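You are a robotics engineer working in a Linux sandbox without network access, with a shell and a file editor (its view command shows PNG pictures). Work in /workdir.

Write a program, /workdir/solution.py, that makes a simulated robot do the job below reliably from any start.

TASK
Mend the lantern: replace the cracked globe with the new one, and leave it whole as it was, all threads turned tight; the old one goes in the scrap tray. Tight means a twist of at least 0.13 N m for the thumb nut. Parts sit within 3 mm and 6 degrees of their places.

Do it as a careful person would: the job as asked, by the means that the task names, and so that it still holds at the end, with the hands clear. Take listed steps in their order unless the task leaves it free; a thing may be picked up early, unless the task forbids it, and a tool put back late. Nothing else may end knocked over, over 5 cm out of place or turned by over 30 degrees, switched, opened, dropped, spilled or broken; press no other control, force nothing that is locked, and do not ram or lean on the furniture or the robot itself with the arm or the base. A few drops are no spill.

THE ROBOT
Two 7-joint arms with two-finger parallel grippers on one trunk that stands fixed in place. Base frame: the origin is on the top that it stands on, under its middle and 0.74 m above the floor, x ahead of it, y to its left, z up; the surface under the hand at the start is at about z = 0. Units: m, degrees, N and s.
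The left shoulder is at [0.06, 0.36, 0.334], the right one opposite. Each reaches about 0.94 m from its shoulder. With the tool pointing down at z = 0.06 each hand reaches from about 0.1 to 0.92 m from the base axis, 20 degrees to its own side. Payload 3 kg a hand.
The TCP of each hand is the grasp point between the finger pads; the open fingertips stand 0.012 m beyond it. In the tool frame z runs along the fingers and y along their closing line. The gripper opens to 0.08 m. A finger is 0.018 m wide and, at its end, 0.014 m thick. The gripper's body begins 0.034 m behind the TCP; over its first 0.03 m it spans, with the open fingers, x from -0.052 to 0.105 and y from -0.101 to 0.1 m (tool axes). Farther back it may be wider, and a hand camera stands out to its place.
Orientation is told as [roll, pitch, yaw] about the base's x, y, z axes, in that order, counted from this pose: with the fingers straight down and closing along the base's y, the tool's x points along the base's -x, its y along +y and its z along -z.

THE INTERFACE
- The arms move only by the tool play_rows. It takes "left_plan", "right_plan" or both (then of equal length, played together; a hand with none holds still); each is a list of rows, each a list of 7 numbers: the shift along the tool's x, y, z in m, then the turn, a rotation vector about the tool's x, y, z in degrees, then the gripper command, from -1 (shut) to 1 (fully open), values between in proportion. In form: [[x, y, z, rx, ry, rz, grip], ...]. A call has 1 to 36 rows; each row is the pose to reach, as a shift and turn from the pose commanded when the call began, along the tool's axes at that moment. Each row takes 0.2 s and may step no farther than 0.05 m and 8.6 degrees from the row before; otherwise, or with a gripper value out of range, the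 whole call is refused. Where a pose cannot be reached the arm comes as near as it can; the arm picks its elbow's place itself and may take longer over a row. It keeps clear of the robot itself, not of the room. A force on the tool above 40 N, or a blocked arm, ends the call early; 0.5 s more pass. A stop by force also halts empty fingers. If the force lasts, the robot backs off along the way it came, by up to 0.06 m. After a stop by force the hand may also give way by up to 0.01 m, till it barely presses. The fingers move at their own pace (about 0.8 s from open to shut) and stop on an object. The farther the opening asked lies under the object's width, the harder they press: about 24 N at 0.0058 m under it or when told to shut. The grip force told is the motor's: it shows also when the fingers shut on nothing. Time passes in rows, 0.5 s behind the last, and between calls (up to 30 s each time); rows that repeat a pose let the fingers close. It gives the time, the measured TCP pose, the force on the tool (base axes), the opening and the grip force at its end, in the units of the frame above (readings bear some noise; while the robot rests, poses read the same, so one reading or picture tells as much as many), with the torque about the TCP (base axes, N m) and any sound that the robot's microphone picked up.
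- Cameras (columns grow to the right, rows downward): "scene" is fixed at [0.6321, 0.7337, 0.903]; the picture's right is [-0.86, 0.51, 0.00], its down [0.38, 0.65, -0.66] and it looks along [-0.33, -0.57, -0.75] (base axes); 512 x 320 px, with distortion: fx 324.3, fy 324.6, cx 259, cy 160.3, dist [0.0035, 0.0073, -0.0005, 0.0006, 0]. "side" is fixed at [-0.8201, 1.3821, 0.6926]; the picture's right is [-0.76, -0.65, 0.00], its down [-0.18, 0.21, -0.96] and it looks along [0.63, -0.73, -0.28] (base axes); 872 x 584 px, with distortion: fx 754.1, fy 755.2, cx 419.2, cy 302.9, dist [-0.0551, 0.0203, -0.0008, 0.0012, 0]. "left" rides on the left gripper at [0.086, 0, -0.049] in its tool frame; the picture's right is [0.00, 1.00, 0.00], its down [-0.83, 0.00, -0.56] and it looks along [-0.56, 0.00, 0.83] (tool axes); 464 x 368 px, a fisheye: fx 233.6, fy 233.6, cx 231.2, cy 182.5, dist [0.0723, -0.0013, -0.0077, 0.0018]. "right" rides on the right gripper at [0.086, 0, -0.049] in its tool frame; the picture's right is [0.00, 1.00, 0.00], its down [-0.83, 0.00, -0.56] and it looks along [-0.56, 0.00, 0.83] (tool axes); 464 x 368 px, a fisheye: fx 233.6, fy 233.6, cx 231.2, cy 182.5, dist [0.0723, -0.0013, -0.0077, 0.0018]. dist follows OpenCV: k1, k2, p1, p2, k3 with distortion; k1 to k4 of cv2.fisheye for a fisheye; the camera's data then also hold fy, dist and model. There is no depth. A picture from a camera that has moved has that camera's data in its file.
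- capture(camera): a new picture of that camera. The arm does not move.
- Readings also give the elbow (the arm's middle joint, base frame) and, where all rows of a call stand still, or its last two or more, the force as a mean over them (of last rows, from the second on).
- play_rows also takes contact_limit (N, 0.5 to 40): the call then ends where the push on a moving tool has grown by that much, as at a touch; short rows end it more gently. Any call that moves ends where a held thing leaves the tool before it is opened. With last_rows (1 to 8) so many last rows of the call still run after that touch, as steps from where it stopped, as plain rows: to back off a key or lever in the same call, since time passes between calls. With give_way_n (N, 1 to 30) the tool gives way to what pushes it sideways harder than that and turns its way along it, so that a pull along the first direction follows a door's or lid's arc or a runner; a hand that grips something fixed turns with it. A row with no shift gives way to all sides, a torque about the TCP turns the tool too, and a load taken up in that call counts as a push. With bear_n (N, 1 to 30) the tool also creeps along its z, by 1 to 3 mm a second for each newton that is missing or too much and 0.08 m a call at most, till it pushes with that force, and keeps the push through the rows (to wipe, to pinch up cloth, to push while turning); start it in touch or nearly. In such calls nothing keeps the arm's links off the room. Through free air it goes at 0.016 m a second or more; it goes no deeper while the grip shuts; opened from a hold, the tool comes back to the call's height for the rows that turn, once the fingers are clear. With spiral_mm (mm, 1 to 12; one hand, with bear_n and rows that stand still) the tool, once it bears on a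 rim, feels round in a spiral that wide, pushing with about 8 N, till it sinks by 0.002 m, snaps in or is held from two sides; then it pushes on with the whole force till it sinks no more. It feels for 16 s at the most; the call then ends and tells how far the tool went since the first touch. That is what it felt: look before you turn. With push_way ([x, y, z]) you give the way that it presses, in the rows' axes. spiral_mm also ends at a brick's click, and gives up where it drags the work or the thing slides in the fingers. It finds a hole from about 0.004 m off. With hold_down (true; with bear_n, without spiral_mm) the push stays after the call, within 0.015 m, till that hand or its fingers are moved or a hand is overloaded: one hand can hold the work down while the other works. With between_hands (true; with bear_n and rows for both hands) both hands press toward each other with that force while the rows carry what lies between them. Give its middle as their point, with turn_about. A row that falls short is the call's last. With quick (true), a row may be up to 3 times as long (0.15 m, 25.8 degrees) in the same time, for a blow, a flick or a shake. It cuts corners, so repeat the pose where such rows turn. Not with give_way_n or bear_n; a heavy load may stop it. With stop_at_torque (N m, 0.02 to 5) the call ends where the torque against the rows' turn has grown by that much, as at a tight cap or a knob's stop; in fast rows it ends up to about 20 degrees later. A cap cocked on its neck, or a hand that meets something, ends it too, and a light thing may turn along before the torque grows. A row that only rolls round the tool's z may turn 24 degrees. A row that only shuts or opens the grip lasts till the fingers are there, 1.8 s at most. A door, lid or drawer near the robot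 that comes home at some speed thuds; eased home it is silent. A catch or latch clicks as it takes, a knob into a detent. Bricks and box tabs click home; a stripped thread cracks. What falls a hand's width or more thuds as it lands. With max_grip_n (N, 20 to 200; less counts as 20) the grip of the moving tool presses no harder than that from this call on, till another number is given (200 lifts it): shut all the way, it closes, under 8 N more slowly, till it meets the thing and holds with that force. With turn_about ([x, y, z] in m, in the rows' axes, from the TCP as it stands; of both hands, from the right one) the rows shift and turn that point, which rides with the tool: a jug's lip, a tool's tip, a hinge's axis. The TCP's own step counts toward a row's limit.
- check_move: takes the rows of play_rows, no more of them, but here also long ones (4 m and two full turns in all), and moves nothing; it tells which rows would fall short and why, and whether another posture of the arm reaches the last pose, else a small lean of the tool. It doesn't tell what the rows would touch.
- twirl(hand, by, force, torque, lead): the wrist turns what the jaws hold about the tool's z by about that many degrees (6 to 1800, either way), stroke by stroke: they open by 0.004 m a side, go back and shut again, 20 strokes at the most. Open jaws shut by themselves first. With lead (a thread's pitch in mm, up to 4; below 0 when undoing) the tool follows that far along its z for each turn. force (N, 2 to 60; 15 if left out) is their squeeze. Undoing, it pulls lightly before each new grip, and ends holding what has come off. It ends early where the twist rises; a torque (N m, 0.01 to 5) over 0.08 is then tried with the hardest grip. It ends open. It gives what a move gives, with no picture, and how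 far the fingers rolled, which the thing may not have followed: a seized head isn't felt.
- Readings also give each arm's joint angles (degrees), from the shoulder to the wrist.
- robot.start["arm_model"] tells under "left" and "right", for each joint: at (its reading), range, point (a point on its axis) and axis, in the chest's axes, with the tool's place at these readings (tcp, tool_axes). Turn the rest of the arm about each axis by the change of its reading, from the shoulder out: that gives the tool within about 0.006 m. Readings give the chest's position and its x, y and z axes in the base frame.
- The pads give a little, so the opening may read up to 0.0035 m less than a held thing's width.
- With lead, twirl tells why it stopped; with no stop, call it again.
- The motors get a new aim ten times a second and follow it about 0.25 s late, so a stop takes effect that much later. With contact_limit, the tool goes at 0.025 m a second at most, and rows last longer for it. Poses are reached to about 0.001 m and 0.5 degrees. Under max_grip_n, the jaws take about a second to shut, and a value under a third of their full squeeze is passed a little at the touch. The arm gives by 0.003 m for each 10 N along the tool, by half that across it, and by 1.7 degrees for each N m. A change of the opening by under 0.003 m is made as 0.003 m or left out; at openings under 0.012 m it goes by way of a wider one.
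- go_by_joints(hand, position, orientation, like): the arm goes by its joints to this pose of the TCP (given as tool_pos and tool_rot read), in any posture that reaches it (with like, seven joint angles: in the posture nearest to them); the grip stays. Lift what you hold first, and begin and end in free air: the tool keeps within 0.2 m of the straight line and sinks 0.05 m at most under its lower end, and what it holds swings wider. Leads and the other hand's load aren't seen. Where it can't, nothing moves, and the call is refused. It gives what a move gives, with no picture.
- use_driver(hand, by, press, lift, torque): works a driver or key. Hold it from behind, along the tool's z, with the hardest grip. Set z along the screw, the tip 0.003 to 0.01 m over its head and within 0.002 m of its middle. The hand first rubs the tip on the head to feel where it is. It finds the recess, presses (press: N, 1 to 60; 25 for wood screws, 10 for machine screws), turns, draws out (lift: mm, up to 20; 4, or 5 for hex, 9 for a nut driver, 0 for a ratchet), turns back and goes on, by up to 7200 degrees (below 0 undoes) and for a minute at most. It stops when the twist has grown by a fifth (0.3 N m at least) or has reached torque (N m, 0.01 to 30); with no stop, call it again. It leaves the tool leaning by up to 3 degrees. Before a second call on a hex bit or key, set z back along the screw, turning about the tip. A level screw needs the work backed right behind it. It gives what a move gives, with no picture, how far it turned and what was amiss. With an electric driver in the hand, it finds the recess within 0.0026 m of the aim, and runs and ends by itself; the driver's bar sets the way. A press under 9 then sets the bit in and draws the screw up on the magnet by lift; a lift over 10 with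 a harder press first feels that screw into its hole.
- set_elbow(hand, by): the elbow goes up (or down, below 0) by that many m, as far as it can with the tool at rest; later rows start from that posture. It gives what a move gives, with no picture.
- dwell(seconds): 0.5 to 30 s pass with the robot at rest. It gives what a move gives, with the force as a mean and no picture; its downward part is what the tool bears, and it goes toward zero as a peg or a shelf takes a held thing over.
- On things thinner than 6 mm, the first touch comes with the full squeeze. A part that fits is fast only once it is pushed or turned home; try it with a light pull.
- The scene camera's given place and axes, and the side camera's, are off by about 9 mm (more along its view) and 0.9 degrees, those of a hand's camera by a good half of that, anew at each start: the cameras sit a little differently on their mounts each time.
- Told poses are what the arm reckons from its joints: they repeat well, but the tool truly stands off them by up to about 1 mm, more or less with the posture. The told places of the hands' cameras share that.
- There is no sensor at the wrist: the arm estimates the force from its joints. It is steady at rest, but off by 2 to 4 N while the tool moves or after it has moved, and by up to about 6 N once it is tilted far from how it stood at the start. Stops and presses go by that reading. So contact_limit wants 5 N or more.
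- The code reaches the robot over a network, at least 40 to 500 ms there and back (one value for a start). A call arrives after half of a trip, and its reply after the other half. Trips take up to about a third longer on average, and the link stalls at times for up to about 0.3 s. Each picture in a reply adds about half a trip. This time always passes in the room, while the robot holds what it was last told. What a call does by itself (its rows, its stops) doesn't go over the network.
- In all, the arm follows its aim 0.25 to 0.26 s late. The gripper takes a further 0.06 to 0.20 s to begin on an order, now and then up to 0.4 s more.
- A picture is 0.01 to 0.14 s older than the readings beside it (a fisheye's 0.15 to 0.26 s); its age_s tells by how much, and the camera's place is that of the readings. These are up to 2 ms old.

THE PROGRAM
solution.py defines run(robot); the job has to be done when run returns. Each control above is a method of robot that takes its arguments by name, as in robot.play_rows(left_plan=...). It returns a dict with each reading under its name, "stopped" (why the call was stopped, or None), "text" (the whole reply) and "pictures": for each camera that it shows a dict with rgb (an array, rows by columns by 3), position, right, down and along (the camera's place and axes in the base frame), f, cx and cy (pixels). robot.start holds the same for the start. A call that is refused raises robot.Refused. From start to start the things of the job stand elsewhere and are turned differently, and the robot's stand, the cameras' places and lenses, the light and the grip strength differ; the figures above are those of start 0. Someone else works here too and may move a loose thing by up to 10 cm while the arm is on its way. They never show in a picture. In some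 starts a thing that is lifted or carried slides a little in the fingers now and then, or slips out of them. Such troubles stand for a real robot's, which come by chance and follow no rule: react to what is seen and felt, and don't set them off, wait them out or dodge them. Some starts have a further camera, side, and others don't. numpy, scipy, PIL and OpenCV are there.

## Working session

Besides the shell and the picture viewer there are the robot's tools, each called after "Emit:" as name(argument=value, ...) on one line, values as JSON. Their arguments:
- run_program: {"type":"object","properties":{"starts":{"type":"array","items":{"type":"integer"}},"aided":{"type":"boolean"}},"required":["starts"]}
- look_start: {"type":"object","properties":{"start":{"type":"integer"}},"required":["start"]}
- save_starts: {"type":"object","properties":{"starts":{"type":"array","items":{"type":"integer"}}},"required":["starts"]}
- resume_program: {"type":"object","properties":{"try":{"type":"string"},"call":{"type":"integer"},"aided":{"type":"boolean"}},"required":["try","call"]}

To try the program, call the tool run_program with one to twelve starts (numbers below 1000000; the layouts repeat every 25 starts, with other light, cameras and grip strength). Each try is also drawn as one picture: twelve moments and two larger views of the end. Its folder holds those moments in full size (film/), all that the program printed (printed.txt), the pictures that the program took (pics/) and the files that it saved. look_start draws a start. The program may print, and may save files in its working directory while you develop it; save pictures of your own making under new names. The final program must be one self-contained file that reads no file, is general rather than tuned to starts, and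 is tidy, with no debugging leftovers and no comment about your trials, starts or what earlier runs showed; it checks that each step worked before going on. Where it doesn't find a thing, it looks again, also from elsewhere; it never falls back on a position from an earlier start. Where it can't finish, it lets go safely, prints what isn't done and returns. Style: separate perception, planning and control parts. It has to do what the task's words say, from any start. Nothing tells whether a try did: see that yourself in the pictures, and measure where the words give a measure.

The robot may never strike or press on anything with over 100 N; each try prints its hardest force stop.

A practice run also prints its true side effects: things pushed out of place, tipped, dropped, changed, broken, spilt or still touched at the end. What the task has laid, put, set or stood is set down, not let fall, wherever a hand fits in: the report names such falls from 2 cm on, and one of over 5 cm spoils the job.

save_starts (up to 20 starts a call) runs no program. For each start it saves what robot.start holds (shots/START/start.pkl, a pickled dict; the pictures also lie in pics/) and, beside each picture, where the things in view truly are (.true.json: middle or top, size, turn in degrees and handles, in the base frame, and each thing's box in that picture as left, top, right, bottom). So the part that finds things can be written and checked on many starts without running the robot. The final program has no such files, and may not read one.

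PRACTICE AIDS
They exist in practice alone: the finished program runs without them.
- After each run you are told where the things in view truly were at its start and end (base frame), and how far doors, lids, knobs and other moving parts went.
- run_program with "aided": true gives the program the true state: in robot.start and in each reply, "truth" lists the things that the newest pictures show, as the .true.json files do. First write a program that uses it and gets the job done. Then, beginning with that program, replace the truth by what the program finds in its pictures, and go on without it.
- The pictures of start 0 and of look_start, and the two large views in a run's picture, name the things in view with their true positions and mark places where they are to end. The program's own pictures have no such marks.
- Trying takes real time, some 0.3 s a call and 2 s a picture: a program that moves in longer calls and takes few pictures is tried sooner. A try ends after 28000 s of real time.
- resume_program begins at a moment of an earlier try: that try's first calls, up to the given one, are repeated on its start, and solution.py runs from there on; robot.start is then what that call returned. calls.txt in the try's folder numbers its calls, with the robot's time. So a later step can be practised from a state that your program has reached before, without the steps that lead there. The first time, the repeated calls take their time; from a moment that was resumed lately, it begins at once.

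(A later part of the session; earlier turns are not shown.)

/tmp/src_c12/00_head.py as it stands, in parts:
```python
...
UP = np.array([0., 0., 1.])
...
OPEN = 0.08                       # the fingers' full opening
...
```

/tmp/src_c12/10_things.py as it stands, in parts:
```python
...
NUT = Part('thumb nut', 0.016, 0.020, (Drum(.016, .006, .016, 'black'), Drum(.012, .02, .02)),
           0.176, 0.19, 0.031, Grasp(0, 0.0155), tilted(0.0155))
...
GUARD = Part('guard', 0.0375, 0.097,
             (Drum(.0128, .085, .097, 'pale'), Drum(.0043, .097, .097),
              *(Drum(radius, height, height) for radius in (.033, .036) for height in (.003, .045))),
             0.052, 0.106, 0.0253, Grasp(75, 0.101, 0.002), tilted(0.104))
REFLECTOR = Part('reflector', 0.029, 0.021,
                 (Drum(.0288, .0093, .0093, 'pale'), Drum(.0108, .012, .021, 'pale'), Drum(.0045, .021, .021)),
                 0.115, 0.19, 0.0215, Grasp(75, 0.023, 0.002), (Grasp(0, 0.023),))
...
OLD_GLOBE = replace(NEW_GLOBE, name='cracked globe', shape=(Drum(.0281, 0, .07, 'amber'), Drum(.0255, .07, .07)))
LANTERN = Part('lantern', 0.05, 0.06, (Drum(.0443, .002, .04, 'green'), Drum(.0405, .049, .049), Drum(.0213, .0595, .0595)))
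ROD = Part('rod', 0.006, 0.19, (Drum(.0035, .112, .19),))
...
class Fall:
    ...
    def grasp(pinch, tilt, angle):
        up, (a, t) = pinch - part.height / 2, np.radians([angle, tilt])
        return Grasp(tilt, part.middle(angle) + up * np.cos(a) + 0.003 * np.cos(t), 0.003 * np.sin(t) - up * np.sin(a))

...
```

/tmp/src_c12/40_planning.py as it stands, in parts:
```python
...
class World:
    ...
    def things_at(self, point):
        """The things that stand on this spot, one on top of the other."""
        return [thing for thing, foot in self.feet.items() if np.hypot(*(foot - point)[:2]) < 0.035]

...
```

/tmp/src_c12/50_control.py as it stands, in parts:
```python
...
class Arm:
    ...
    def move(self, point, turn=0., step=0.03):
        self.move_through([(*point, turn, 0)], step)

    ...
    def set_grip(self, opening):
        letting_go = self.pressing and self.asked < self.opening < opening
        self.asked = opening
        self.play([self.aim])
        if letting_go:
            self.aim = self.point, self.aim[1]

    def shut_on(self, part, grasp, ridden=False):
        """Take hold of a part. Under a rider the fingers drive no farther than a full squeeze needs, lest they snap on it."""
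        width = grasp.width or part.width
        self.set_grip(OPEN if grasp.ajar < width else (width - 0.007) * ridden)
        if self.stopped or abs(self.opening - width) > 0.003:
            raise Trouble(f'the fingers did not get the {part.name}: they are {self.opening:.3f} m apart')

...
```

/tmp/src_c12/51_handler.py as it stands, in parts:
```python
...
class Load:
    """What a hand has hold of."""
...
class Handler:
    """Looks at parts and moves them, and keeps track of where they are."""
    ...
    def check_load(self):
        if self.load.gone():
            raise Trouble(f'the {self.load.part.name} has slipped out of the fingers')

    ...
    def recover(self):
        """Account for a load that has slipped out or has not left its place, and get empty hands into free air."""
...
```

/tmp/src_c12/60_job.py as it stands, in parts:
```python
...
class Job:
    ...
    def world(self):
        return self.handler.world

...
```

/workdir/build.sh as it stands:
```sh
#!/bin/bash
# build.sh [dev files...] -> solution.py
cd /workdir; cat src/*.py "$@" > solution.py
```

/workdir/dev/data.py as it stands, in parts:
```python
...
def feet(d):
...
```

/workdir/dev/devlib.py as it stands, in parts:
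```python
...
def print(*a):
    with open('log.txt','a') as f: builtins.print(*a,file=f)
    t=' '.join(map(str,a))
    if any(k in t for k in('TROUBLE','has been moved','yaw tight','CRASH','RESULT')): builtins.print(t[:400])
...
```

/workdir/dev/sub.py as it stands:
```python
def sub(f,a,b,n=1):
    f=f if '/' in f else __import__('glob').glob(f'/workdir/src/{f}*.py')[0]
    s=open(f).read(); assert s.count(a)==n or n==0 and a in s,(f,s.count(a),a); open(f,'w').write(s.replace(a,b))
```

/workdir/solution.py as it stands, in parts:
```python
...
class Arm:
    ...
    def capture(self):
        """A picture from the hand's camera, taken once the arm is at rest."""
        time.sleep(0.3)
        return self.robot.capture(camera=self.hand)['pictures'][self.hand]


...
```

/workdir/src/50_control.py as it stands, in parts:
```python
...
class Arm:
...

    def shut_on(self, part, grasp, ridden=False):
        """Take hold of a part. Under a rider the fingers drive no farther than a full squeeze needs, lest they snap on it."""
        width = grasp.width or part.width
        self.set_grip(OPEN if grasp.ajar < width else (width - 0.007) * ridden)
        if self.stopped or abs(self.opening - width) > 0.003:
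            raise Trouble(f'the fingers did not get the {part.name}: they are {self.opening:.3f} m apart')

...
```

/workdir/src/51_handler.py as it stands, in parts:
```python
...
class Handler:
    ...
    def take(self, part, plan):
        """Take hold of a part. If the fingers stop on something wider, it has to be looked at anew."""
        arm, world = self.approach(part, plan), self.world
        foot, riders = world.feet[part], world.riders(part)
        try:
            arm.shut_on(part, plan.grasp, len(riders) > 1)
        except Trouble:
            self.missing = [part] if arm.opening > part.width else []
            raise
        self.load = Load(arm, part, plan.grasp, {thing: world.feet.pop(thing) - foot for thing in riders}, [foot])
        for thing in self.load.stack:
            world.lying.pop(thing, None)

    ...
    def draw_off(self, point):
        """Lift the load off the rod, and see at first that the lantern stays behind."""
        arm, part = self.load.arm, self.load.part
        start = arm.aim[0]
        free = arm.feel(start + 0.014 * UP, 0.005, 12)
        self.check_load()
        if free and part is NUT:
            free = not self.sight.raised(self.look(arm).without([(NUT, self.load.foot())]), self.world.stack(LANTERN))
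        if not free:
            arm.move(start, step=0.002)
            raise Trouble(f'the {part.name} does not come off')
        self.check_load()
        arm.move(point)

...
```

View /workdir/runs/103_start1083/film.png

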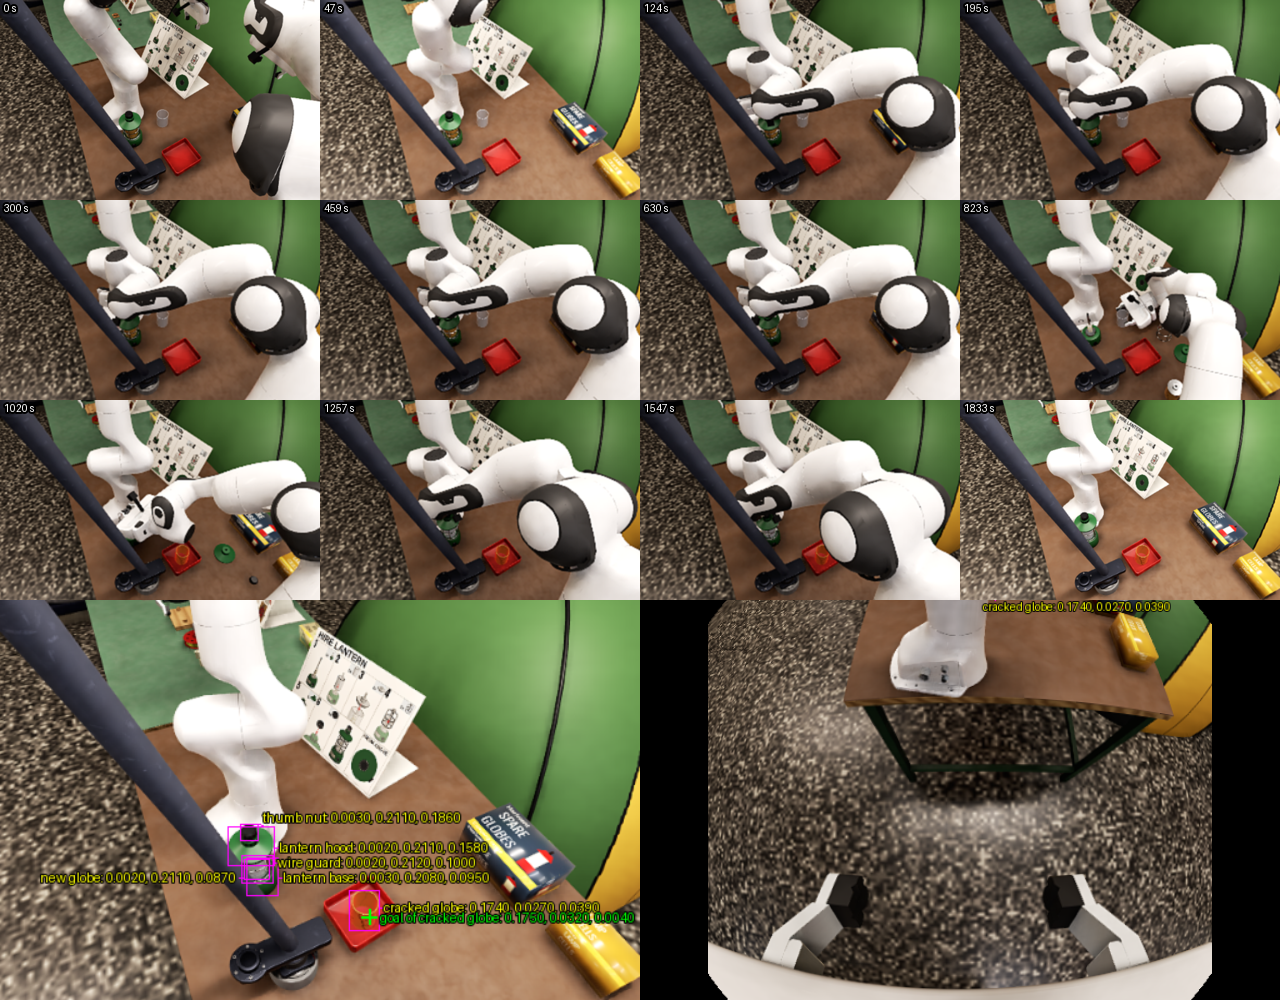

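View /workdir/runs/103_start1072/film.png

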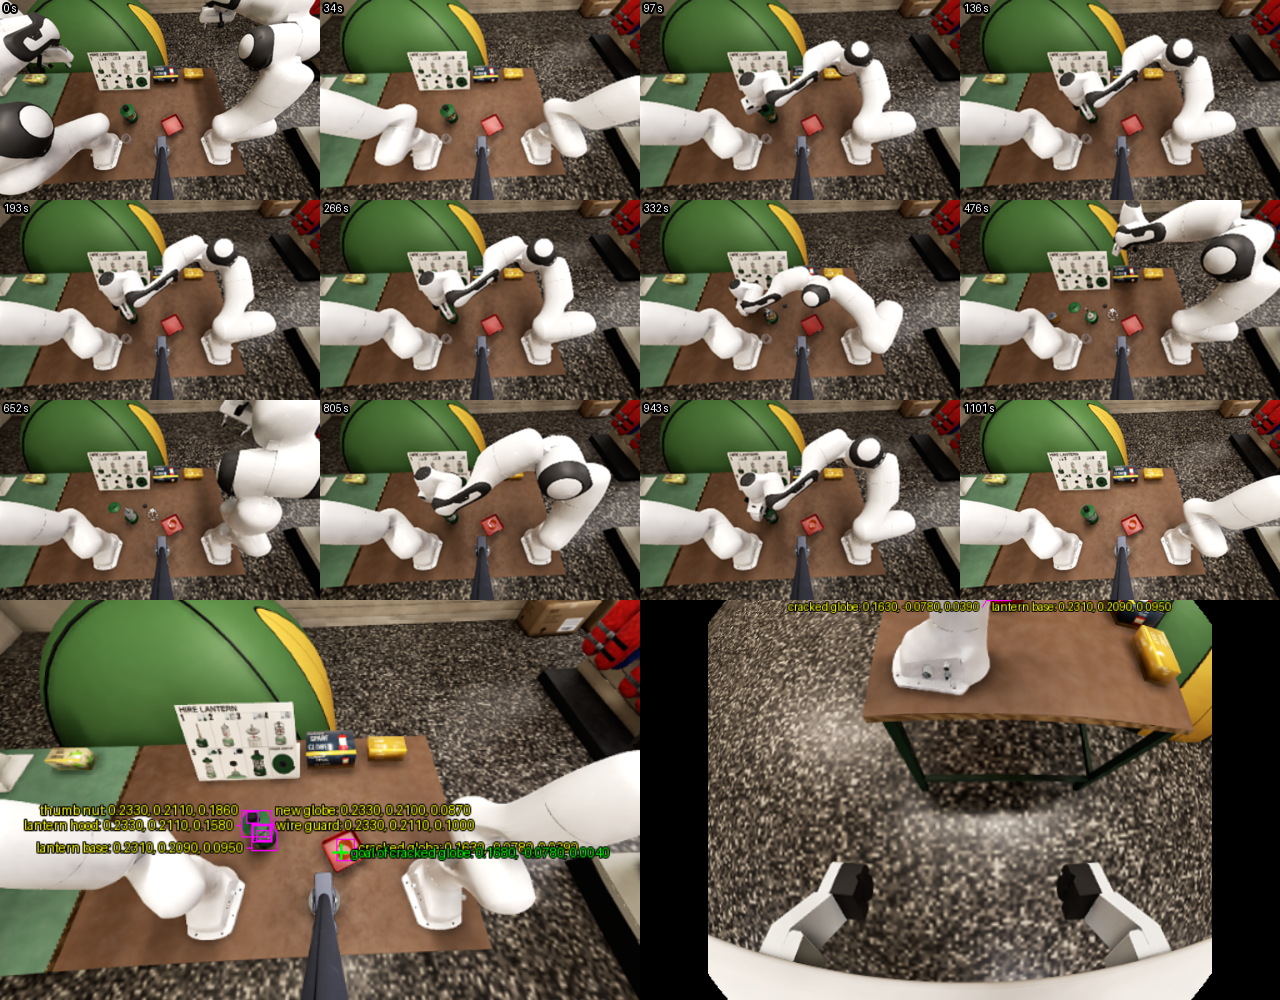

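Emit:
run_program(starts=[1084,1085,1086,1087,1088,1089,1090,1091,1092,1093,1094,1095])

```text
start 1084: the program ran to its end; ended at 1136 s after 629 calls; force stops 0; side effects: none; picture: runs/104_start1084/film.png
truly, at the start (base frame, m): lantern base middle [0.075, 0.148, 0.095], turned -129.0 degrees; new globe middle [0.191, 0.014, 0.035], turned -141.0 degrees; wire guard middle [0.077, 0.15, 0.101], turned -129.0 degrees; lantern hood middle [0.077, 0.15, 0.158], turned -129.0 degrees; thumb nut middle [0.077, 0.15, 0.186], turned -129.0 degrees; cracked globe middle [0.077, 0.15, 0.087], turned -129.0 degrees; lamp scrap top [0.184, -0.205, 0.004], turned -70.0 degrees; spare globes box middle [0.55, -0.05, 0.045], turned -89.0 degrees; leaflet middle [0.401, 0.332, 0.133], turned -106.0 degrees
truly, at the end (base frame, m): lantern base middle [0.067, 0.157, 0.095], turned -109.0 degrees; new globe middle [0.067, 0.16, 0.087], turned -135.0 degrees; lantern reflector middle [0.067, 0.159, 0.125], turned -126.0 degrees; wire guard middle [0.067, 0.16, 0.1], turned -110.0 degrees; lantern hood middle [0.067, 0.16, 0.158], turned -82.0 degrees; thumb nut middle [0.068, 0.159, 0.186], turned 35.0 degrees; cracked globe middle [0.187, -0.203, 0.039], turned -11.0 degrees; lamp scrap top [0.184, -0.205, 0.004], turned -70.0 degrees
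find the things and mend the lantern
undo the thumb nut
take off the thumb nut
take off the hood
take off the guard
take off the cracked globe
put on the new globe
put on the reflector
put the cracked globe in the tray
put on the guard
put on the hood
put on the thumb nut
tighten the thumb nut
  the last five strokes took a mean twist of 0.18 N m, the firmest 0.26 N m
The lantern is mended.

start 1085: the program ran to its end; ended at 1082 s after 680 calls; force stops 0; side effects: none; picture: runs/104_start1085/film.png
truly, at the start (base frame, m): lantern base middle [0.179, 0.098, 0.095], turned -153.0 degrees; new globe middle [0.131, -0.081, 0.035], turned -10.0 degrees; lantern reflector middle [0.181, 0.099, 0.126], turned -153.0 degrees; wire guard middle [0.181, 0.099, 0.101], turned -153.0 degrees; lantern hood middle [0.181, 0.099, 0.158], turned -153.0 degrees; thumb nut middle [0.181, 0.099, 0.186], turned -153.0 degrees; cracked globe middle [0.181, 0.099, 0.087], turned -153.0 degrees; lamp scrap top [0.218, -0.263, 0.004], turned -127.0 degrees; leaflet middle [0.588, 0.44, 0.133], turned -82.0 degrees; lamp cells box middle [0.65, -0.34, 0.035], turned -92.0 degrees; spare globes box middle [0.65, -0.1, 0.045], turned -89.0 degrees
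truly, at the end (base frame, m): lantern base middle [0.172, 0.102, 0.095], turned -166.0 degrees; new globe middle [0.174, 0.103, 0.087], turned -60.0 degrees; lantern reflector middle [0.175, 0.103, 0.125], turned 177.0 degrees; wire guard middle [0.175, 0.103, 0.1], turned -174.0 degrees; lantern hood middle [0.175, 0.103, 0.158], turned -164.0 degrees; thumb nut middle [0.174, 0.102, 0.186], turned 17.0 degrees; cracked globe middle [0.22, -0.254, 0.039], turned -162.0 degrees; lamp scrap top [0.218, -0.263, 0.004], turned -127.0 degrees
find the things and mend the lantern
undo the thumb nut
take off the thumb nut
take off the hood
take off the guard
take off the cracked globe
put on the new globe
put on the reflector
put the cracked globe in the tray
put on the guard
put on the hood
put on the thumb nut
tighten the thumb nut
  the last five strokes took a mean twist of 0.22 N m, the firmest 0.35 N m
The lantern is mended.

start 1086: the program ran to its end; ended at 962 s after 642 calls; force stops 0; side effects: none; picture: runs/104_start1086/film.png
truly, at the start (base frame, m): lantern base middle [0.325, -0.247, 0.095], turned -65.0 degrees; new globe middle [0.183, -0.146, 0.035], turned -74.0 degrees; lantern reflector middle [0.324, -0.244, 0.126], turned -65.0 degrees; wire guard middle [0.324, -0.244, 0.101], turned -65.0 degrees; lantern hood middle [0.324, -0.244, 0.158], turned -65.0 degrees; thumb nut middle [0.324, -0.244, 0.186], turned -65.0 degrees; cracked globe middle [0.324, -0.244, 0.087], turned -65.0 degrees; lamp scrap top [0.246, -0.45, 0.004], turned -85.0 degrees; leaflet middle [0.553, 0.024, 0.133], turned -88.0 degrees; scrap tray middle [0.246, -0.45, 0.018], turned -85.0 degrees; lamp cells box middle [0.65, -0.64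, 0.035], turned -92.0 degrees
truly, at the end (base frame, m): lantern base middle [0.327, -0.254, 0.095], turned -71.0 degrees; new globe middle [0.326, -0.25, 0.087], turned -76.0 degrees; lantern reflector middle [0.326, -0.251, 0.125], turned -71.0 degrees; wire guard middle [0.327, -0.251, 0.1], turned -77.0 degrees; lantern hood middle [0.327, -0.252, 0.158], turned -73.0 degrees; thumb nut middle [0.326, -0.251, 0.186], turned 107.0 degrees; cracked globe middle [0.249, -0.449, 0.039], turned -10.0 degrees; lamp scrap top [0.246, -0.45, 0.004], turned -85.0 degrees
find the things and mend the lantern
undo the thumb nut
take off the thumb nut
take off the hood
take off the guard
take off the cracked globe
put on the new globe
put on the reflector
put the cracked globe in the tray
put on the guard
put on the hood
put on the thumb nut
tighten the thumb nut
  the last five strokes took a mean twist of 0.19 N m, the firmest 0.22 N m
The lantern is mended.

start 1087: the program ran to its end; ended at 1054 s after 680 calls; force stops 0; side effects: none; picture: runs/104_start1087/film.png
truly, at the start (base frame, m): lantern base middle [0.106, 0.137, 0.095], turned -134.0 degrees; new globe middle [0.173, -0.004, 0.035], turned 137.0 degrees; lantern reflector middle [0.108, 0.139, 0.126], turned -134.0 degrees; wire guard middle [0.108, 0.139, 0.101], turned -134.0 degrees; lantern hood middle [0.108, 0.139, 0.158], turned -134.0 degrees; thumb nut middle [0.108, 0.139, 0.186], turned -134.0 degrees; cracked globe middle [0.108, 0.139, 0.087], turned -134.0 degrees; lamp scrap top [0.16, -0.164, 0.004], turned -113.0 degrees; leaflet middle [0.511, 0.472, 0.133], turned -95.0 degrees; spare globes box middle [0.6, -0.05, 0.045], turned -89.0 degrees
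truly, at the end (base frame, m): lantern base middle [0.097, 0.151, 0.095], turned -155.0 degrees; new globe middle [0.099, 0.153, 0.087], turned 76.0 degrees; lantern reflector middle [0.099, 0.152, 0.125], turned 173.0 degrees; wire guard middle [0.099, 0.153, 0.1], turned -165.0 degrees; lantern hood middle [0.099, 0.153, 0.158], turned -155.0 degrees; thumb nut middle [0.099, 0.153, 0.186], turned 41.0 degrees; cracked globe middle [0.162, -0.166, 0.039], turned -109.0 degrees; lamp scrap top [0.16, -0.164, 0.004], turned -113.0 degrees
find the things and mend the lantern
undo the thumb nut
take off the thumb nut
take off the hood
take off the guard
  the left hand did not get there: stopped in row 5 (left hand): the held thing left the tool; the commanded pose is now the measured one
look for the guard
take off the guard
take off the cracked globe
put on the new globe
put on the reflector
put the cracked globe in the tray
put on the guard
put on the hood
put on the thumb nut
tighten the thumb nut
  the last five strokes took a mean twist of 0.16 N m, the firmest 0.24 N m
The lantern is mended.

start 1088: the program ran to its end; ended at 1048 s after 648 calls; force stops 0; side effects: none; picture: runs/104_start1088/film.png
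truly, at the start (base frame, m): lantern base middle [0.124, 0.085, 0.095], turned -126.0 degrees; new globe middle [0.211, 0.202, 0.035], turned -70.0 degrees; lantern reflector middle [0.126, 0.087, 0.126], turned -126.0 degrees; wire guard middle [0.126, 0.087, 0.101], turned -126.0 degrees; lantern hood middle [0.126, 0.087, 0.158], turned -126.0 degrees; thumb nut middle [0.126, 0.087, 0.186], turned -126.0 degrees; cracked globe middle [0.126, 0.087, 0.087], turned -126.0 degrees; lamp scrap top [0.17, -0.106, 0.004], turned -65.0 degrees; leaflet middle [0.409, 0.421, 0.133], turned -83.0 degrees; spare globes box middle [0.55, 0.0, 0.045], turned -89.0 degrees; lamp cells box middle [0.55, -0.24, 0.035], turned -92.0 degrees
truly, at the end (base frame, m): lantern base middle [0.132, 0.077, 0.095], turned -134.0 degrees; new globe middle [0.134, 0.078, 0.087], turned -105.0 degrees; lantern reflector middle [0.134, 0.078, 0.125], turned -151.0 degrees; wire guard middle [0.134, 0.078, 0.1], turned -139.0 degrees; lantern hood middle [0.134, 0.078, 0.158], turned -132.0 degrees; thumb nut middle [0.134, 0.079, 0.186], turned 97.0 degrees; cracked globe middle [0.166, -0.109, 0.039], turned -117.0 degrees; lamp scrap top [0.17, -0.106, 0.004], turned -65.0 degrees
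find the things and mend the lantern
move the new globe aside
undo the thumb nut
take off the thumb nut
take off the hood
take off the guard
take off the cracked globe
put on the new globe
put on the reflector
put the cracked globe in the tray
put on the guard
put on the hood
put on the thumb nut
tighten the thumb nut
  the last five strokes took a mean twist of 0.16 N m, the firmest 0.31 N m
The lantern is mended.

start 1089: the program ran to its end; ended at 995 s after 608 calls; force stops 0; side effects: none; picture: runs/104_start1089/film.png
truly, at the start (base frame, m): lantern base middle [0.125, 0.143, 0.095], turned -97.0 degrees; new globe middle [0.141, -0.032, 0.035], turned -145.0 degrees; lantern reflector middle [0.125, 0.146, 0.126], turned -97.0 degrees; wire guard middle [0.125, 0.146, 0.101], turned -97.0 degrees; lantern hood middle [0.125, 0.146, 0.158], turned -97.0 degrees; thumb nut middle [0.125, 0.146, 0.186], turned -97.0 degrees; cracked globe middle [0.125, 0.146, 0.087], turned -97.0 degrees; lamp scrap top [0.255, -0.236, 0.004], turned -101.0 degrees; leaflet middle [0.444, 0.378, 0.133], turned -94.0 degrees; spare globes box middle [0.6, -0.15, 0.045], turned -89.0 degrees
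truly, at the end (base frame, m): lantern base middle [0.123, 0.145, 0.095], turned -112.0 degrees; new globe middle [0.124, 0.147, 0.087], turned 165.0 degrees; lantern reflector middle [0.124, 0.147, 0.125], turned 158.0 degrees; wire guard middle [0.124, 0.147, 0.101], turned -111.0 degrees; lantern hood middle [0.124, 0.147, 0.158], turned -88.0 degrees; thumb nut middle [0.124, 0.147, 0.186], turned -174.0 degrees; cracked globe middle [0.252, -0.232, 0.039], turned 58.0 degrees; lamp scrap top [0.255, -0.236, 0.004], turned -101.0 degrees
find the things and mend the lantern
undo the thumb nut
take off the thumb nut
take off the hood
take off the guard
take off the cracked globe
put on the new globe
put on the reflector
put the cracked globe in the tray
put on the guard
put on the hood
put on the thumb nut
tighten the thumb nut
  the last five strokes took a mean twist of 0.29 N m, the firmest 0.37 N m
The lantern is mended.

start 1090: the program ran to its end; ended at 1371 s after 951 calls; force stops 0; side effects: none; picture: runs/104_start1090/film.png
truly, at the start (base frame, m): lantern base middle [0.047, 0.186, 0.095], turned -103.0 degrees; new globe middle [0.225, 0.073, 0.035], turned 104.0 degrees; wire guard middle [0.048, 0.188, 0.101], turned -103.0 degrees; lantern hood middle [0.048, 0.188, 0.158], turned -103.0 degrees; thumb nut middle [0.048, 0.188, 0.186], turned -103.0 degrees; cracked globe middle [0.048, 0.188, 0.087], turned -103.0 degrees; lamp scrap top [0.13, -0.183, 0.004], turned -71.0 degrees; leaflet middle [0.467, 0.325, 0.133], turned -74.0 degrees; lamp cells box middle [0.55, -0.29, 0.035], turned -92.0 degrees
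truly, at the end (base frame, m): lantern base middle [0.033, 0.177, 0.095], turned -106.0 degrees; new globe middle [0.033, 0.179, 0.087], turned 69.0 degrees; wire guard middle [0.033, 0.18, 0.1], turned -109.0 degrees; lantern hood middle [0.033, 0.18, 0.158], turned -109.0 degrees; thumb nut middle [0.034, 0.18, 0.186], turned 50.0 degrees; cracked globe middle [0.126, -0.185, 0.039], turned 4.0 degrees; lamp scrap top [0.13, -0.183, 0.004], turned -71.0 degrees
find the things and mend the lantern
move the new globe aside
undo the thumb nut
take off the thumb nut
take off the hood
take off the guard
  the left hand did not get there: stopped in row 3 (left hand): the held thing left the tool; the commanded pose is now the measured one
look for the guard
take off the guard
take off the cracked globe
put on the new globe
put on the reflector
put the cracked globe in the tray
put on the guard
put on the hood
  the right hand did not get there: stopped in row 6 (right hand): the held thing left the tool; the commanded pose is now the measured one
look for the hood
put on the hood
put on the thumb nut
tighten the thumb nut
  the last five strokes took a mean twist of 0.20 N m, the firmest 0.27 N m
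The lantern is mended.

start 1091: the program ran to its end; ended at 1197 s after 610 calls; force stops 1, the hardest at 42 N; side effects: none; picture: runs/104_start1091/film.png
truly, at the start (base frame, m): lantern base middle [0.131, -0.125, 0.095], turned -84.0 degrees; new globe middle [0.358, -0.354, 0.035], turned 97.0 degrees; lantern reflector middle [0.131, -0.122, 0.126], turned -84.0 degrees; wire guard middle [0.131, -0.122, 0.101], turned -84.0 degrees; lantern hood middle [0.131, -0.122, 0.158], turned -84.0 degrees; thumb nut middle [0.131, -0.122, 0.186], turned -84.0 degrees; cracked globe middle [0.131, -0.122, 0.087], turned -84.0 degrees; lamp scrap top [0.143, -0.551, 0.004], turned -125.0 degrees; leaflet middle [0.504, 0.167, 0.133], turned -71.0 degrees; scrap tray middle [0.143, -0.551, 0.018], turned -125.0 degrees
truly, at the end (base frame, m): lantern base middle [0.144, -0.008, 0.095], turned -67.0 degrees; new globe middle [0.269, -0.12, 0.035], turned 97.0 degrees; lantern reflector middle [0.143, -0.006, 0.126], turned -67.0 degrees; wire guard middle [0.143, -0.006, 0.101], turned -64.0 degrees; lantern hood middle [0.33, 0.03, 0.018], turned -68.0 degrees; thumb nut middle [0.24, -0.03, 0.01], turned -179.0 degrees; cracked globe middle [0.142, -0.005, 0.087], turned -67.0 degrees; lamp scrap top [0.143, -0.551, 0.004], turned -125.0 degrees; line spool middle [0.26, 0.92, 0.029], turned -90.0 degrees; scrap tray middle [0.143, -0.551, 0.018], turned -125.0 degrees
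find the things and mend the lantern
move the new globe aside
undo the thumb nut
take off the thumb nut
take off the hood
take off the guard
  the left hand did not get there: stopped in row 10 (left hand): the force on the tool passed its limit at 42 N (the readings are from after the stop); the commanded pose is now the measured one
look for the guard
take off the cracked globe
  the lantern is not to be seen
look for the lantern
  the lantern is nowhere to be seen
look for the lantern
  the lantern is nowhere to be seen
look for the lantern
  the lantern is nowhere to be seen
look for the lantern
  the lantern is nowhere to be seen
look for the lantern
  the lantern is nowhere to be seen
Not done: look for the lantern; take off the cracked globe; put on the new globe; put on the reflector; put the cracked globe in the tray; put on the guard; put on the hood; put on the thumb nut; tighten the thumb nut

start 1092: the program ran to its end; ended at 1036 s after 611 calls; force stops 0; side effects: none; picture: runs/104_start1092/film.png
truly, at the start (base frame, m): lantern base middle [0.191, 0.092, 0.095], turned -56.0 degrees; new globe middle [0.217, 0.228, 0.035], turned -72.0 degrees; lantern reflector middle [0.189, 0.094, 0.126], turned -56.0 degrees; wire guard middle [0.189, 0.094, 0.101], turned -56.0 degrees; lantern hood middle [0.189, 0.094, 0.158], turned -56.0 degrees; thumb nut middle [0.189, 0.094, 0.186], turned -56.0 degrees; cracked globe middle [0.189, 0.094, 0.087], turned -56.0 degrees; lamp scrap top [0.16, -0.065, 0.004], turned -173.0 degrees; leaflet middle [0.437, 0.522, 0.133], turned -70.0 degrees; spare globes box middle [0.6, -0.05, 0.045], turned -89.0 degrees
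truly, at the end (base frame, m): lantern base middle [0.197, 0.096, 0.095], turned -68.0 degrees; new globe middle [0.196, 0.099, 0.087], turned -91.0 degrees; lantern reflector middle [0.196, 0.099, 0.125], turned -97.0 degrees; wire guard middle [0.196, 0.099, 0.101], turned -70.0 degrees; lantern hood middle [0.196, 0.099, 0.158], turned -67.0 degrees; thumb nut middle [0.196, 0.099, 0.186], turned 140.0 degrees; cracked globe middle [0.158, -0.061, 0.039], turned -78.0 degrees; lamp scrap top [0.16, -0.065, 0.004], turned -173.0 degrees
find the things and mend the lantern
undo the thumb nut
take off the thumb nut
take off the hood
take off the guard
take off the cracked globe
put on the new globe
put on the reflector
put the cracked globe in the tray
put on the guard
put on the hood
put on the thumb nut
tighten the thumb nut
  the last five strokes took a mean twist of 0.30 N m, the firmest 0.38 N m
The lantern is mended.

start 1093: the program ran to its end; ended at 1018 s after 641 calls; force stops 0; side effects: none; picture: runs/104_start1093/film.png
truly, at the start (base frame, m): lantern base middle [0.17, 0.196, 0.095], turned -94.0 degrees; new globe middle [0.029, 0.105, 0.035], turned -114.0 degrees; lantern reflector middle [0.17, 0.199, 0.126], turned -94.0 degrees; wire guard middle [0.17, 0.199, 0.101], turned -94.0 degrees; lantern hood middle [0.17, 0.199, 0.158], turned -94.0 degrees; thumb nut middle [0.17, 0.199, 0.186], turned -94.0 degrees; cracked globe middle [0.17, 0.199, 0.087], turned -94.0 degrees; lamp scrap top [0.142, -0.061, 0.004], turned -105.0 degrees; leaflet middle [0.432, 0.428, 0.133], turned -109.0 degrees; spare globes box middle [0.55, -0.1, 0.045], turned -89.0 degrees
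truly, at the end (base frame, m): lantern base middle [0.172, 0.194, 0.095], turned -115.0 degrees; new globe middle [0.173, 0.197, 0.087], turned -167.0 degrees; lantern reflector middle [0.173, 0.197, 0.125], turned -41.0 degrees; wire guard middle [0.174, 0.196, 0.101], turned -116.0 degrees; lantern hood middle [0.174, 0.197, 0.158], turned -177.0 degrees; thumb nut middle [0.174, 0.196, 0.186], turned 105.0 degrees; cracked globe middle [0.143, -0.062, 0.039], turned -93.0 degrees
find the things and mend the lantern
move the new globe aside
undo the thumb nut
take off the thumb nut
take off the hood
take off the guard
take off the cracked globe
put on the new globe
put on the reflector
put the cracked globe in the tray
put on the guard
put on the hood
put on the thumb nut
tighten the thumb nut
  the last five strokes took a mean twist of 0.29 N m, the firmest 0.45 N m
The lantern is mended.

start 1094: the program ran to its end; ended at 1237 s after 861 calls; force stops 0; side effects: none; picture: runs/104_start1094/film.png
truly, at the start (base frame, m): lantern base middle [0.097, 0.191, 0.095], turned -74.0 degrees; new globe middle [0.201, 0.206, 0.035], turned -13.0 degrees; lantern reflector middle [0.096, 0.194, 0.126], turned -74.0 degrees; wire guard middle [0.096, 0.194, 0.101], turned -74.0 degrees; lantern hood middle [0.096, 0.194, 0.158], turned -74.0 degrees; thumb nut middle [0.096, 0.194, 0.186], turned -74.0 degrees; cracked globe middle [0.096, 0.194, 0.087], turned -74.0 degrees; lamp scrap top [0.108, -0.139, 0.004], turned -116.0 degrees; leaflet middle [0.421, 0.51, 0.133], turned -90.0 degrees; spare globes box middle [0.55, -0.05, 0.045], turned -89.0 degrees
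truly, at the end (base frame, m): lantern base middle [0.088, 0.185, 0.095], turned -84.0 degrees; new globe middle [0.087, 0.187, 0.087], turned -33.0 degrees; wire guard middle [0.087, 0.188, 0.1], turned -87.0 degrees; lantern hood middle [0.087, 0.188, 0.158], turned -87.0 degrees; thumb nut middle [0.088, 0.188, 0.186], turned 78.0 degrees; cracked globe middle [0.111, -0.141, 0.039], turned -50.0 degrees; lamp scrap top [0.108, -0.139, 0.004], turned -116.0 degrees
find the things and mend the lantern
undo the thumb nut
take off the thumb nut
take off the hood
take off the guard
take off the cracked globe
put on the new globe
put on the reflector
put the cracked globe in the tray
  the cracked globe has been moved
put the cracked globe in the tray
put on the guard
put on the hood
put on the thumb nut
tighten the thumb nut
  the last five strokes took a mean twist of 0.21 N m, the firmest 0.29 N m
The lantern is mended.

start 1095: the program ran to its end; ended at 980 s after 677 calls; force stops 0; side effects: none; picture: runs/104_start1095/film.png
truly, at the start (base frame, m): lantern base middle [0.303, -0.281, 0.095], turned -64.0 degrees; new globe middle [0.118, -0.146, 0.035], turned -10.0 degrees; lantern reflector middle [0.302, -0.279, 0.126], turned -64.0 degrees; wire guard middle [0.302, -0.279, 0.101], turned -64.0 degrees; lantern hood middle [0.302, -0.279, 0.158], turned -64.0 degrees; thumb nut middle [0.302, -0.279, 0.186], turned -64.0 degrees; cracked globe middle [0.302, -0.279, 0.087], turned -64.0 degrees; lamp scrap top [0.142, -0.536, 0.004], turned -91.0 degrees; leaflet middle [0.594, 0.073, 0.133], turned -78.0 degrees; spare globes box middle [0.65, -0.4, 0.045], turned -89.0 degrees; lamp cells box middle [0.65, -0.64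, 0.035], turned -92.0 degrees; scrap tray middle [0.142, -0.536, 0.018], turned -91.0 degrees
truly, at the end (base frame, m): lantern base middle [0.298, -0.273, 0.095], turned -102.0 degrees; new globe middle [0.299, -0.27, 0.087], turned -7.0 degrees; lantern reflector middle [0.299, -0.27, 0.125], turned -87.0 degrees; wire guard middle [0.299, -0.27, 0.1], turned -106.0 degrees; lantern hood middle [0.299, -0.27, 0.158], turned -135.0 degrees; thumb nut middle [0.298, -0.27, 0.186], turned 81.0 degrees; cracked globe middle [0.15, -0.532, 0.039], turned -60.0 degrees; lamp scrap top [0.142, -0.536, 0.004], turned -91.0 degrees; line spool middle [0.26, 0.92, 0.029], turned -90.0 degrees
find the things and mend the lantern
undo the thumb nut
take off the thumb nut
take off the hood
take off the guard
take off the cracked globe
put on the new globe
put on the reflector
put the cracked globe in the tray
put on the guard
put on the hood
put on the thumb nut
tighten the thumb nut
  the last five strokes took a mean twist of 0.20 N m, the firmest 0.35 N m
The lantern is mended.
```

```bash
cd /workdir; cmp solution.py old/solution_ctx12_b.py && echo same; awk '{printf "%s:%s:%s ",$1,$2,substr($4,1,2)}' runs/104_start1091/calls.txt | tr ' ' '\n' | sed -n 215,300p | tr '\n' ' '; echo; ls runs/104_start1091/pics/*.png | xargs -n1 basename | awk -F_ '$1>235 && $1<345' | tr '\n' ' '; cat dev/mont.py
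```

```text
same
215:400.0:pl 216:402.9:pl 217:404.4:pl 218:405.9:pl 219:406.7:ca 220:409.1:pl 221:414.5:go 222:415.2:ca 223:417.3:pl 224:420.0:pl 225:421.4:pl 226:423.2:pl 227:424.5:pl 228:428.0:pl 229:430.9:pl 230:433.9:pl 231:435.4:pl 232:436.9:pl 233:437.7:ca 234:440.1:pl 235:449.3:go 236:450.9:go 237:452.6:go 238:454.3:go 239:455.0:ca 240:457.3:pl 241:460.4:pl 242:461.4:pl 243:462.6:pl 244:464.3:pl 245:466.1:pl 246:468.0:pl 247:470.9:pl 248:472.4:pl 249:473.9:pl 250:475.6:pl 251:479.7:pl 252:482.1:go 253:483.8:go 254:484.5:ca 255:486.7:go 256:488.8:go 257:489.5:ca 258:498.7:go 259:500.9:go 260:503.0:go 261:505.6:go 262:508.0:go 263:510.1:go 264:512.9:go 265:515.5:go 266:518.2:go 267:520.1:go 268:520.8:ca 269:524.6:go 270:526.6:go 271:529.2:go 272:531.4:go 273:533.5:go 274:536.0:go 275:538.7:go 276:540.5:go 277:541.2:ca 278:544.4:go 279:546.2:go 280:546.9:ca 281:549.7:go 282:552.5:go 283:555.1:go 284:557.5:go 285:560.4:go 286:561.2:ca 287:563.1:go 288:564.9:go 289:567.3:go 290:568.1:ca 291:570.1:go 292:571.9:go 293:572.6:ca 294:574.9:go 295:576.9:go 296:577.6:ca 297:580.5:go 298:583.1:go 299:585.2:go 300:588.2:go 
240_left.png 248_left.png 256_left.png 259_left.png 271_left.png 278_left.png 294_left.png 297_left.png 309_right.png 319_left.png 322_left.png 329_right.png 333_right.png 336_right.png 339_right.png import sys,cv2,numpy as np
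# mont.py dir cols scale names...
d=sys.argv[1];cols=int(sys.argv[2]);k=float(sys.argv[3]);ims=[]
for n in sys.argv[4:]:
    crop=None
    if ':' in n: n,c=n.split(':'); crop=list(map(int,c.split(',')))
    im=cv2.imread(f'{d}/{n}.png')
    if crop: im=im[crop[1]:crop[3],crop[0]:crop[2]]
    im=cv2.resize(im,None,fx=k,fy=k,interpolation=cv2.INTER_CUBIC)
    cv2.putText(im,n,(5,18),0,0.6,(255,255,0),2); ims.append(im)
H=max(i.shape[0] for i in ims);W=max(i.shape[1] for i in ims)
rows=-(-len(ims)//cols);out=np.zeros((H*rows,W*cols,3),np.uint8)
for i,im in enumerate(ims): out[i//cols*H:i//cols*H+im.shape[0],i%cols*W:i%cols*W+im.shape[1]]=im
cv2.imwrite('/workdir/pics/m.png',out)
```

View /workdir/runs/104_start1091/film.png

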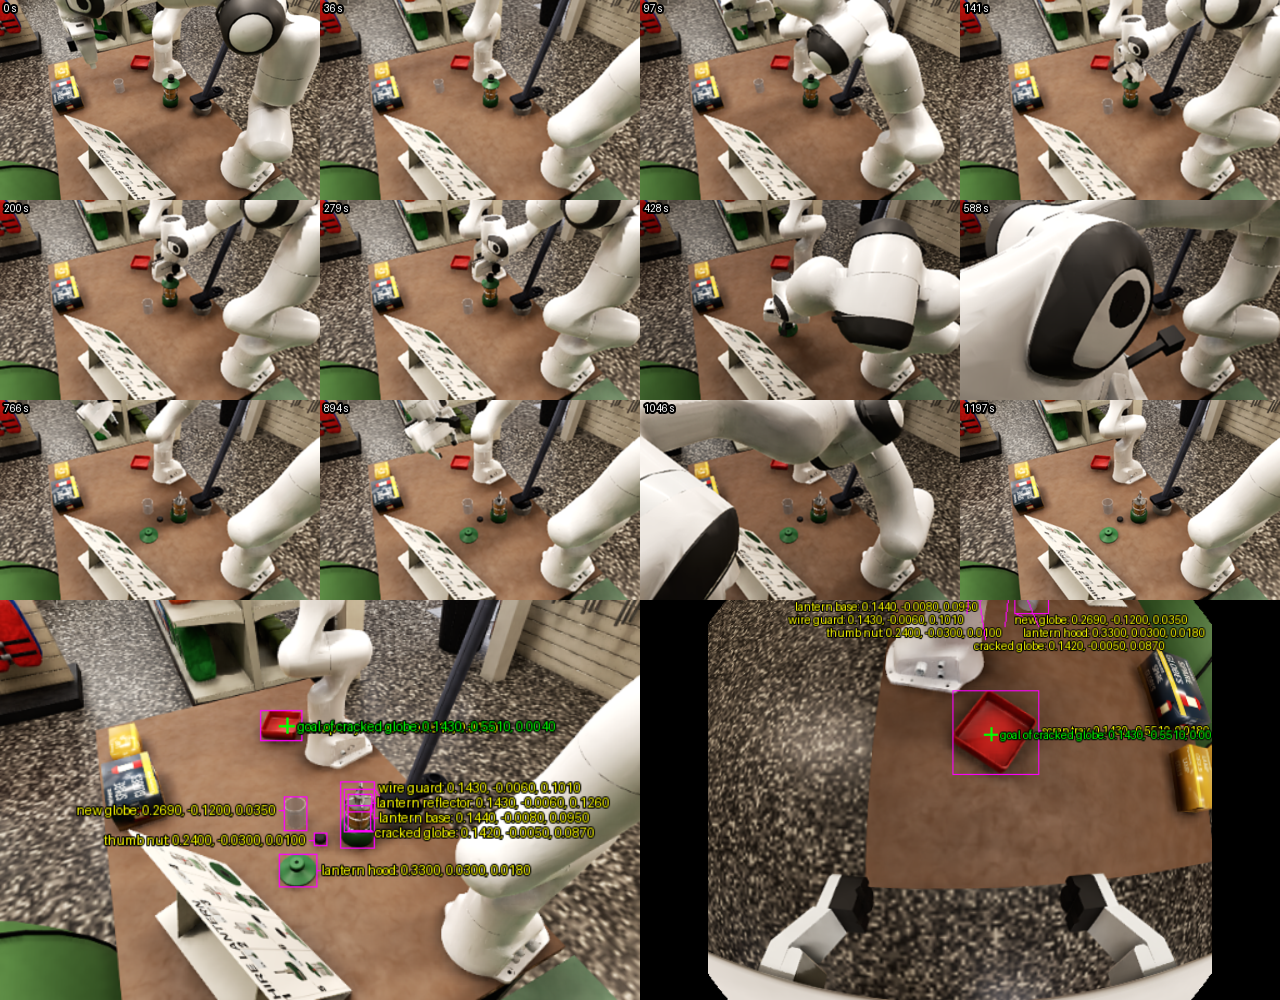

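```bash
cd /workdir; cat > dev/e98.py <<'E'
def run(robot):
    s=robot.start
    print({k:s[k] for k in ('left_tool_pos','left_tool_rot','left_contact_force','left_torque','left_opening','stopped')})
    cv2.imwrite('lifted.png',robot.capture(camera='left')['pictures']['left']['rgb'][:,:,::-1])
    r=robot.capture(camera='scene'); t=r['truth']; t=t['things'] if isinstance(t,dict) else t
    print([(x['name'],x.get('centre'),x.get('tilt')) for x in t if 'lantern' in x['name'] or 'guard' in x['name']])
E
./build.sh dev/e98.py
```

```text
(no output)
```

Emit:
resume_program(try="104_start1091", call=246, aided=true)

```text
start 1091: the program ran to its end; ended at 470 s after 2 calls; force stops 0; side effects: lamp base is still touched; picture: runs/105_start1091/film.png
truly, at the start (base frame, m): lantern base middle [0.131, -0.125, 0.095], turned -84.0 degrees; new globe middle [0.358, -0.354, 0.035], turned 97.0 degrees; lantern reflector middle [0.131, -0.122, 0.126], turned -84.0 degrees; wire guard middle [0.131, -0.122, 0.101], turned -84.0 degrees; lantern hood middle [0.131, -0.122, 0.158], turned -84.0 degrees; thumb nut middle [0.131, -0.122, 0.186], turned -84.0 degrees; cracked globe middle [0.131, -0.122, 0.087], turned -84.0 degrees; lamp scrap top [0.143, -0.551, 0.004], turned -125.0 degrees; leaflet middle [0.504, 0.167, 0.133], turned -71.0 degrees; scrap tray middle [0.143, -0.551, 0.018], turned -125.0 degrees
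truly, at the end (base frame, m): lantern base middle [0.133, -0.131, 0.241], turned -68.0 degrees; new globe middle [0.269, -0.12, 0.035], turned 97.0 degrees; lantern reflector middle [0.131, -0.128, 0.271], turned -68.0 degrees; wire guard middle [0.131, -0.129, 0.246], turned -65.0 degrees; lantern hood middle [0.33, 0.03, 0.018], turned -68.0 degrees; thumb nut middle [0.24, -0.03, 0.01], turned -179.0 degrees; cracked globe middle [0.131, -0.128, 0.233], turned -68.0 degrees; lamp scrap top [0.143, -0.551, 0.004], turned -125.0 degrees; scrap tray middle [0.143, -0.551, 0.018], turned -125.0 degrees
{'left_tool_pos': [0.1343, -0.1271, 0.3135], 'left_tool_rot': [-0.1, 74.9, 14.7], 'left_contact_force': [3.3, 0.5, -10.2], 'left_torque': [0.16, 0.03, -0.19], 'left_opening': 0.0075, 'stopped': None}
[('lantern base', [0.133, -0.131, 0.241], 0), ('lantern reflector', [0.131, -0.128, 0.271], 0), ('wire guard', [0.131, -0.129, 0.246], 0), ('lantern hood', [0.33, 0.03, 0.018], 0)]
```

```bash
cd /workdir; ./build.sh; cmp solution.py old/solution_ctx12_b.py && echo restored
```

```text
restored
```

```bash
cd /workdir/dev; python3 - <<'E'
from sub import sub
sub('50','''    def shut_on(self, part, grasp, ridden=False):
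        """Take hold of a part. Under a rider the fingers drive no farther than a full squeeze needs, lest they snap on it."""
        width = grasp.width or part.width
        self.set_grip(OPEN if grasp.ajar < width else (width - 0.007) * ridden)
''','''    def shut_on(self, part, grasp, wary=False):
        """Take hold of a part. Wary fingers drive no farther than a full squeeze needs, lest they snap on a rider or the rod."""
        width = grasp.width or part.width
        self.set_grip(OPEN if grasp.ajar < width else (width - 0.007) * wary)
''')
sub('51','arm.shut_on(part, plan.grasp, len(riders) > 1)','arm.shut_on(part, plan.grasp, wary=len(riders) > 1 or part is not NUT and ROD in world.things_at(foot))')
sub('51','''        self.check_load()
        arm.move(point)
''','''        self.check_load()
        arm.move(point)
        self.check_load()
''')
E
cat > e98.py <<'E'
def run(robot):
    H=Handler(robot); arm=H.arms['left']; arm.asked=0.; arm.tilt=75.
    L=np.array([.132,-.128,0]); H.world.feet={p:L+p.seat*UP for p in (LANTERN,ROD,OLD_GLOBE,REFLECTOR)}
    H.load=Load(arm,GUARD,GUARD.fit,{GUARD:0*UP},[L+GUARD.seat*UP,np.array([.14,0,0])])
    try: H.check_load()
    except Trouble as t: print(t); H.recover()
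    print(arm.point,arm.opening,[p.name for p in H.missing],H.world.feet[GUARD])
E
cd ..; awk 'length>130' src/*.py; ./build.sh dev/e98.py
```

```text
(no output)
```

Emit:
resume_program(try="104_start1091", call=246, aided=true)

```text
start 1091: the program ran to its end; ended at 493 s after 6 calls; force stops 0; side effects: none; picture: runs/106_start1091/film.png
truly, at the start (base frame, m): lantern base middle [0.131, -0.125, 0.095], turned -84.0 degrees; new globe middle [0.358, -0.354, 0.035], turned 97.0 degrees; lantern reflector middle [0.131, -0.122, 0.126], turned -84.0 degrees; wire guard middle [0.131, -0.122, 0.101], turned -84.0 degrees; lantern hood middle [0.131, -0.122, 0.158], turned -84.0 degrees; thumb nut middle [0.131, -0.122, 0.186], turned -84.0 degrees; cracked globe middle [0.131, -0.122, 0.087], turned -84.0 degrees; lamp scrap top [0.143, -0.551, 0.004], turned -125.0 degrees; leaflet middle [0.504, 0.167, 0.133], turned -71.0 degrees; scrap tray middle [0.143, -0.551, 0.018], turned -125.0 degrees
truly, at the end (base frame, m): lantern base middle [0.133, -0.132, 0.095], turned -68.0 degrees; new globe middle [0.269, -0.12, 0.035], turned 97.0 degrees; lantern reflector middle [0.132, -0.129, 0.126], turned -68.0 degrees; wire guard middle [0.131, -0.129, 0.101], turned -64.0 degrees; lantern hood middle [0.33, 0.03, 0.018], turned -68.0 degrees; thumb nut middle [0.24, -0.03, 0.01], turned -179.0 degrees; cracked globe middle [0.131, -0.129, 0.087], turned -68.0 degrees; lamp scrap top [0.143, -0.551, 0.004], turned -125.0 degrees; scrap tray middle [0.143, -0.551, 0.018], turned -125.0 degrees
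the guard has slipped out of the fingers
[ 0.1338 -0.1273  0.2396] 0.0799 ['guard'] [ 0.132 -0.128  0.052]
```

```bash
cd /workdir; ./build.sh; python3 -c "import solution" && cp solution.py old/solution_ctx12_c.py; diff old/solution_ctx12_b.py solution.py
```

```text
1285,1286c1285,1286
<     def shut_on(self, part, grasp, ridden=False):
<         """Take hold of a part. Under a rider the fingers drive no farther than a full squeeze needs, lest they snap on it."""
---
>     def shut_on(self, part, grasp, wary=False):
>         """Take hold of a part. Wary fingers drive no farther than a full squeeze needs, lest they snap on a rider or the rod."""
1288c1288
<         self.set_grip(OPEN if grasp.ajar < width else (width - 0.007) * ridden)
---
>         self.set_grip(OPEN if grasp.ajar < width else (width - 0.007) * wary)
1608c1608
<             arm.shut_on(part, plan.grasp, len(riders) > 1)
---
>             arm.shut_on(part, plan.grasp, wary=len(riders) > 1 or part is not NUT and ROD in world.things_at(foot))
1643a1644
>         self.check_load()
```

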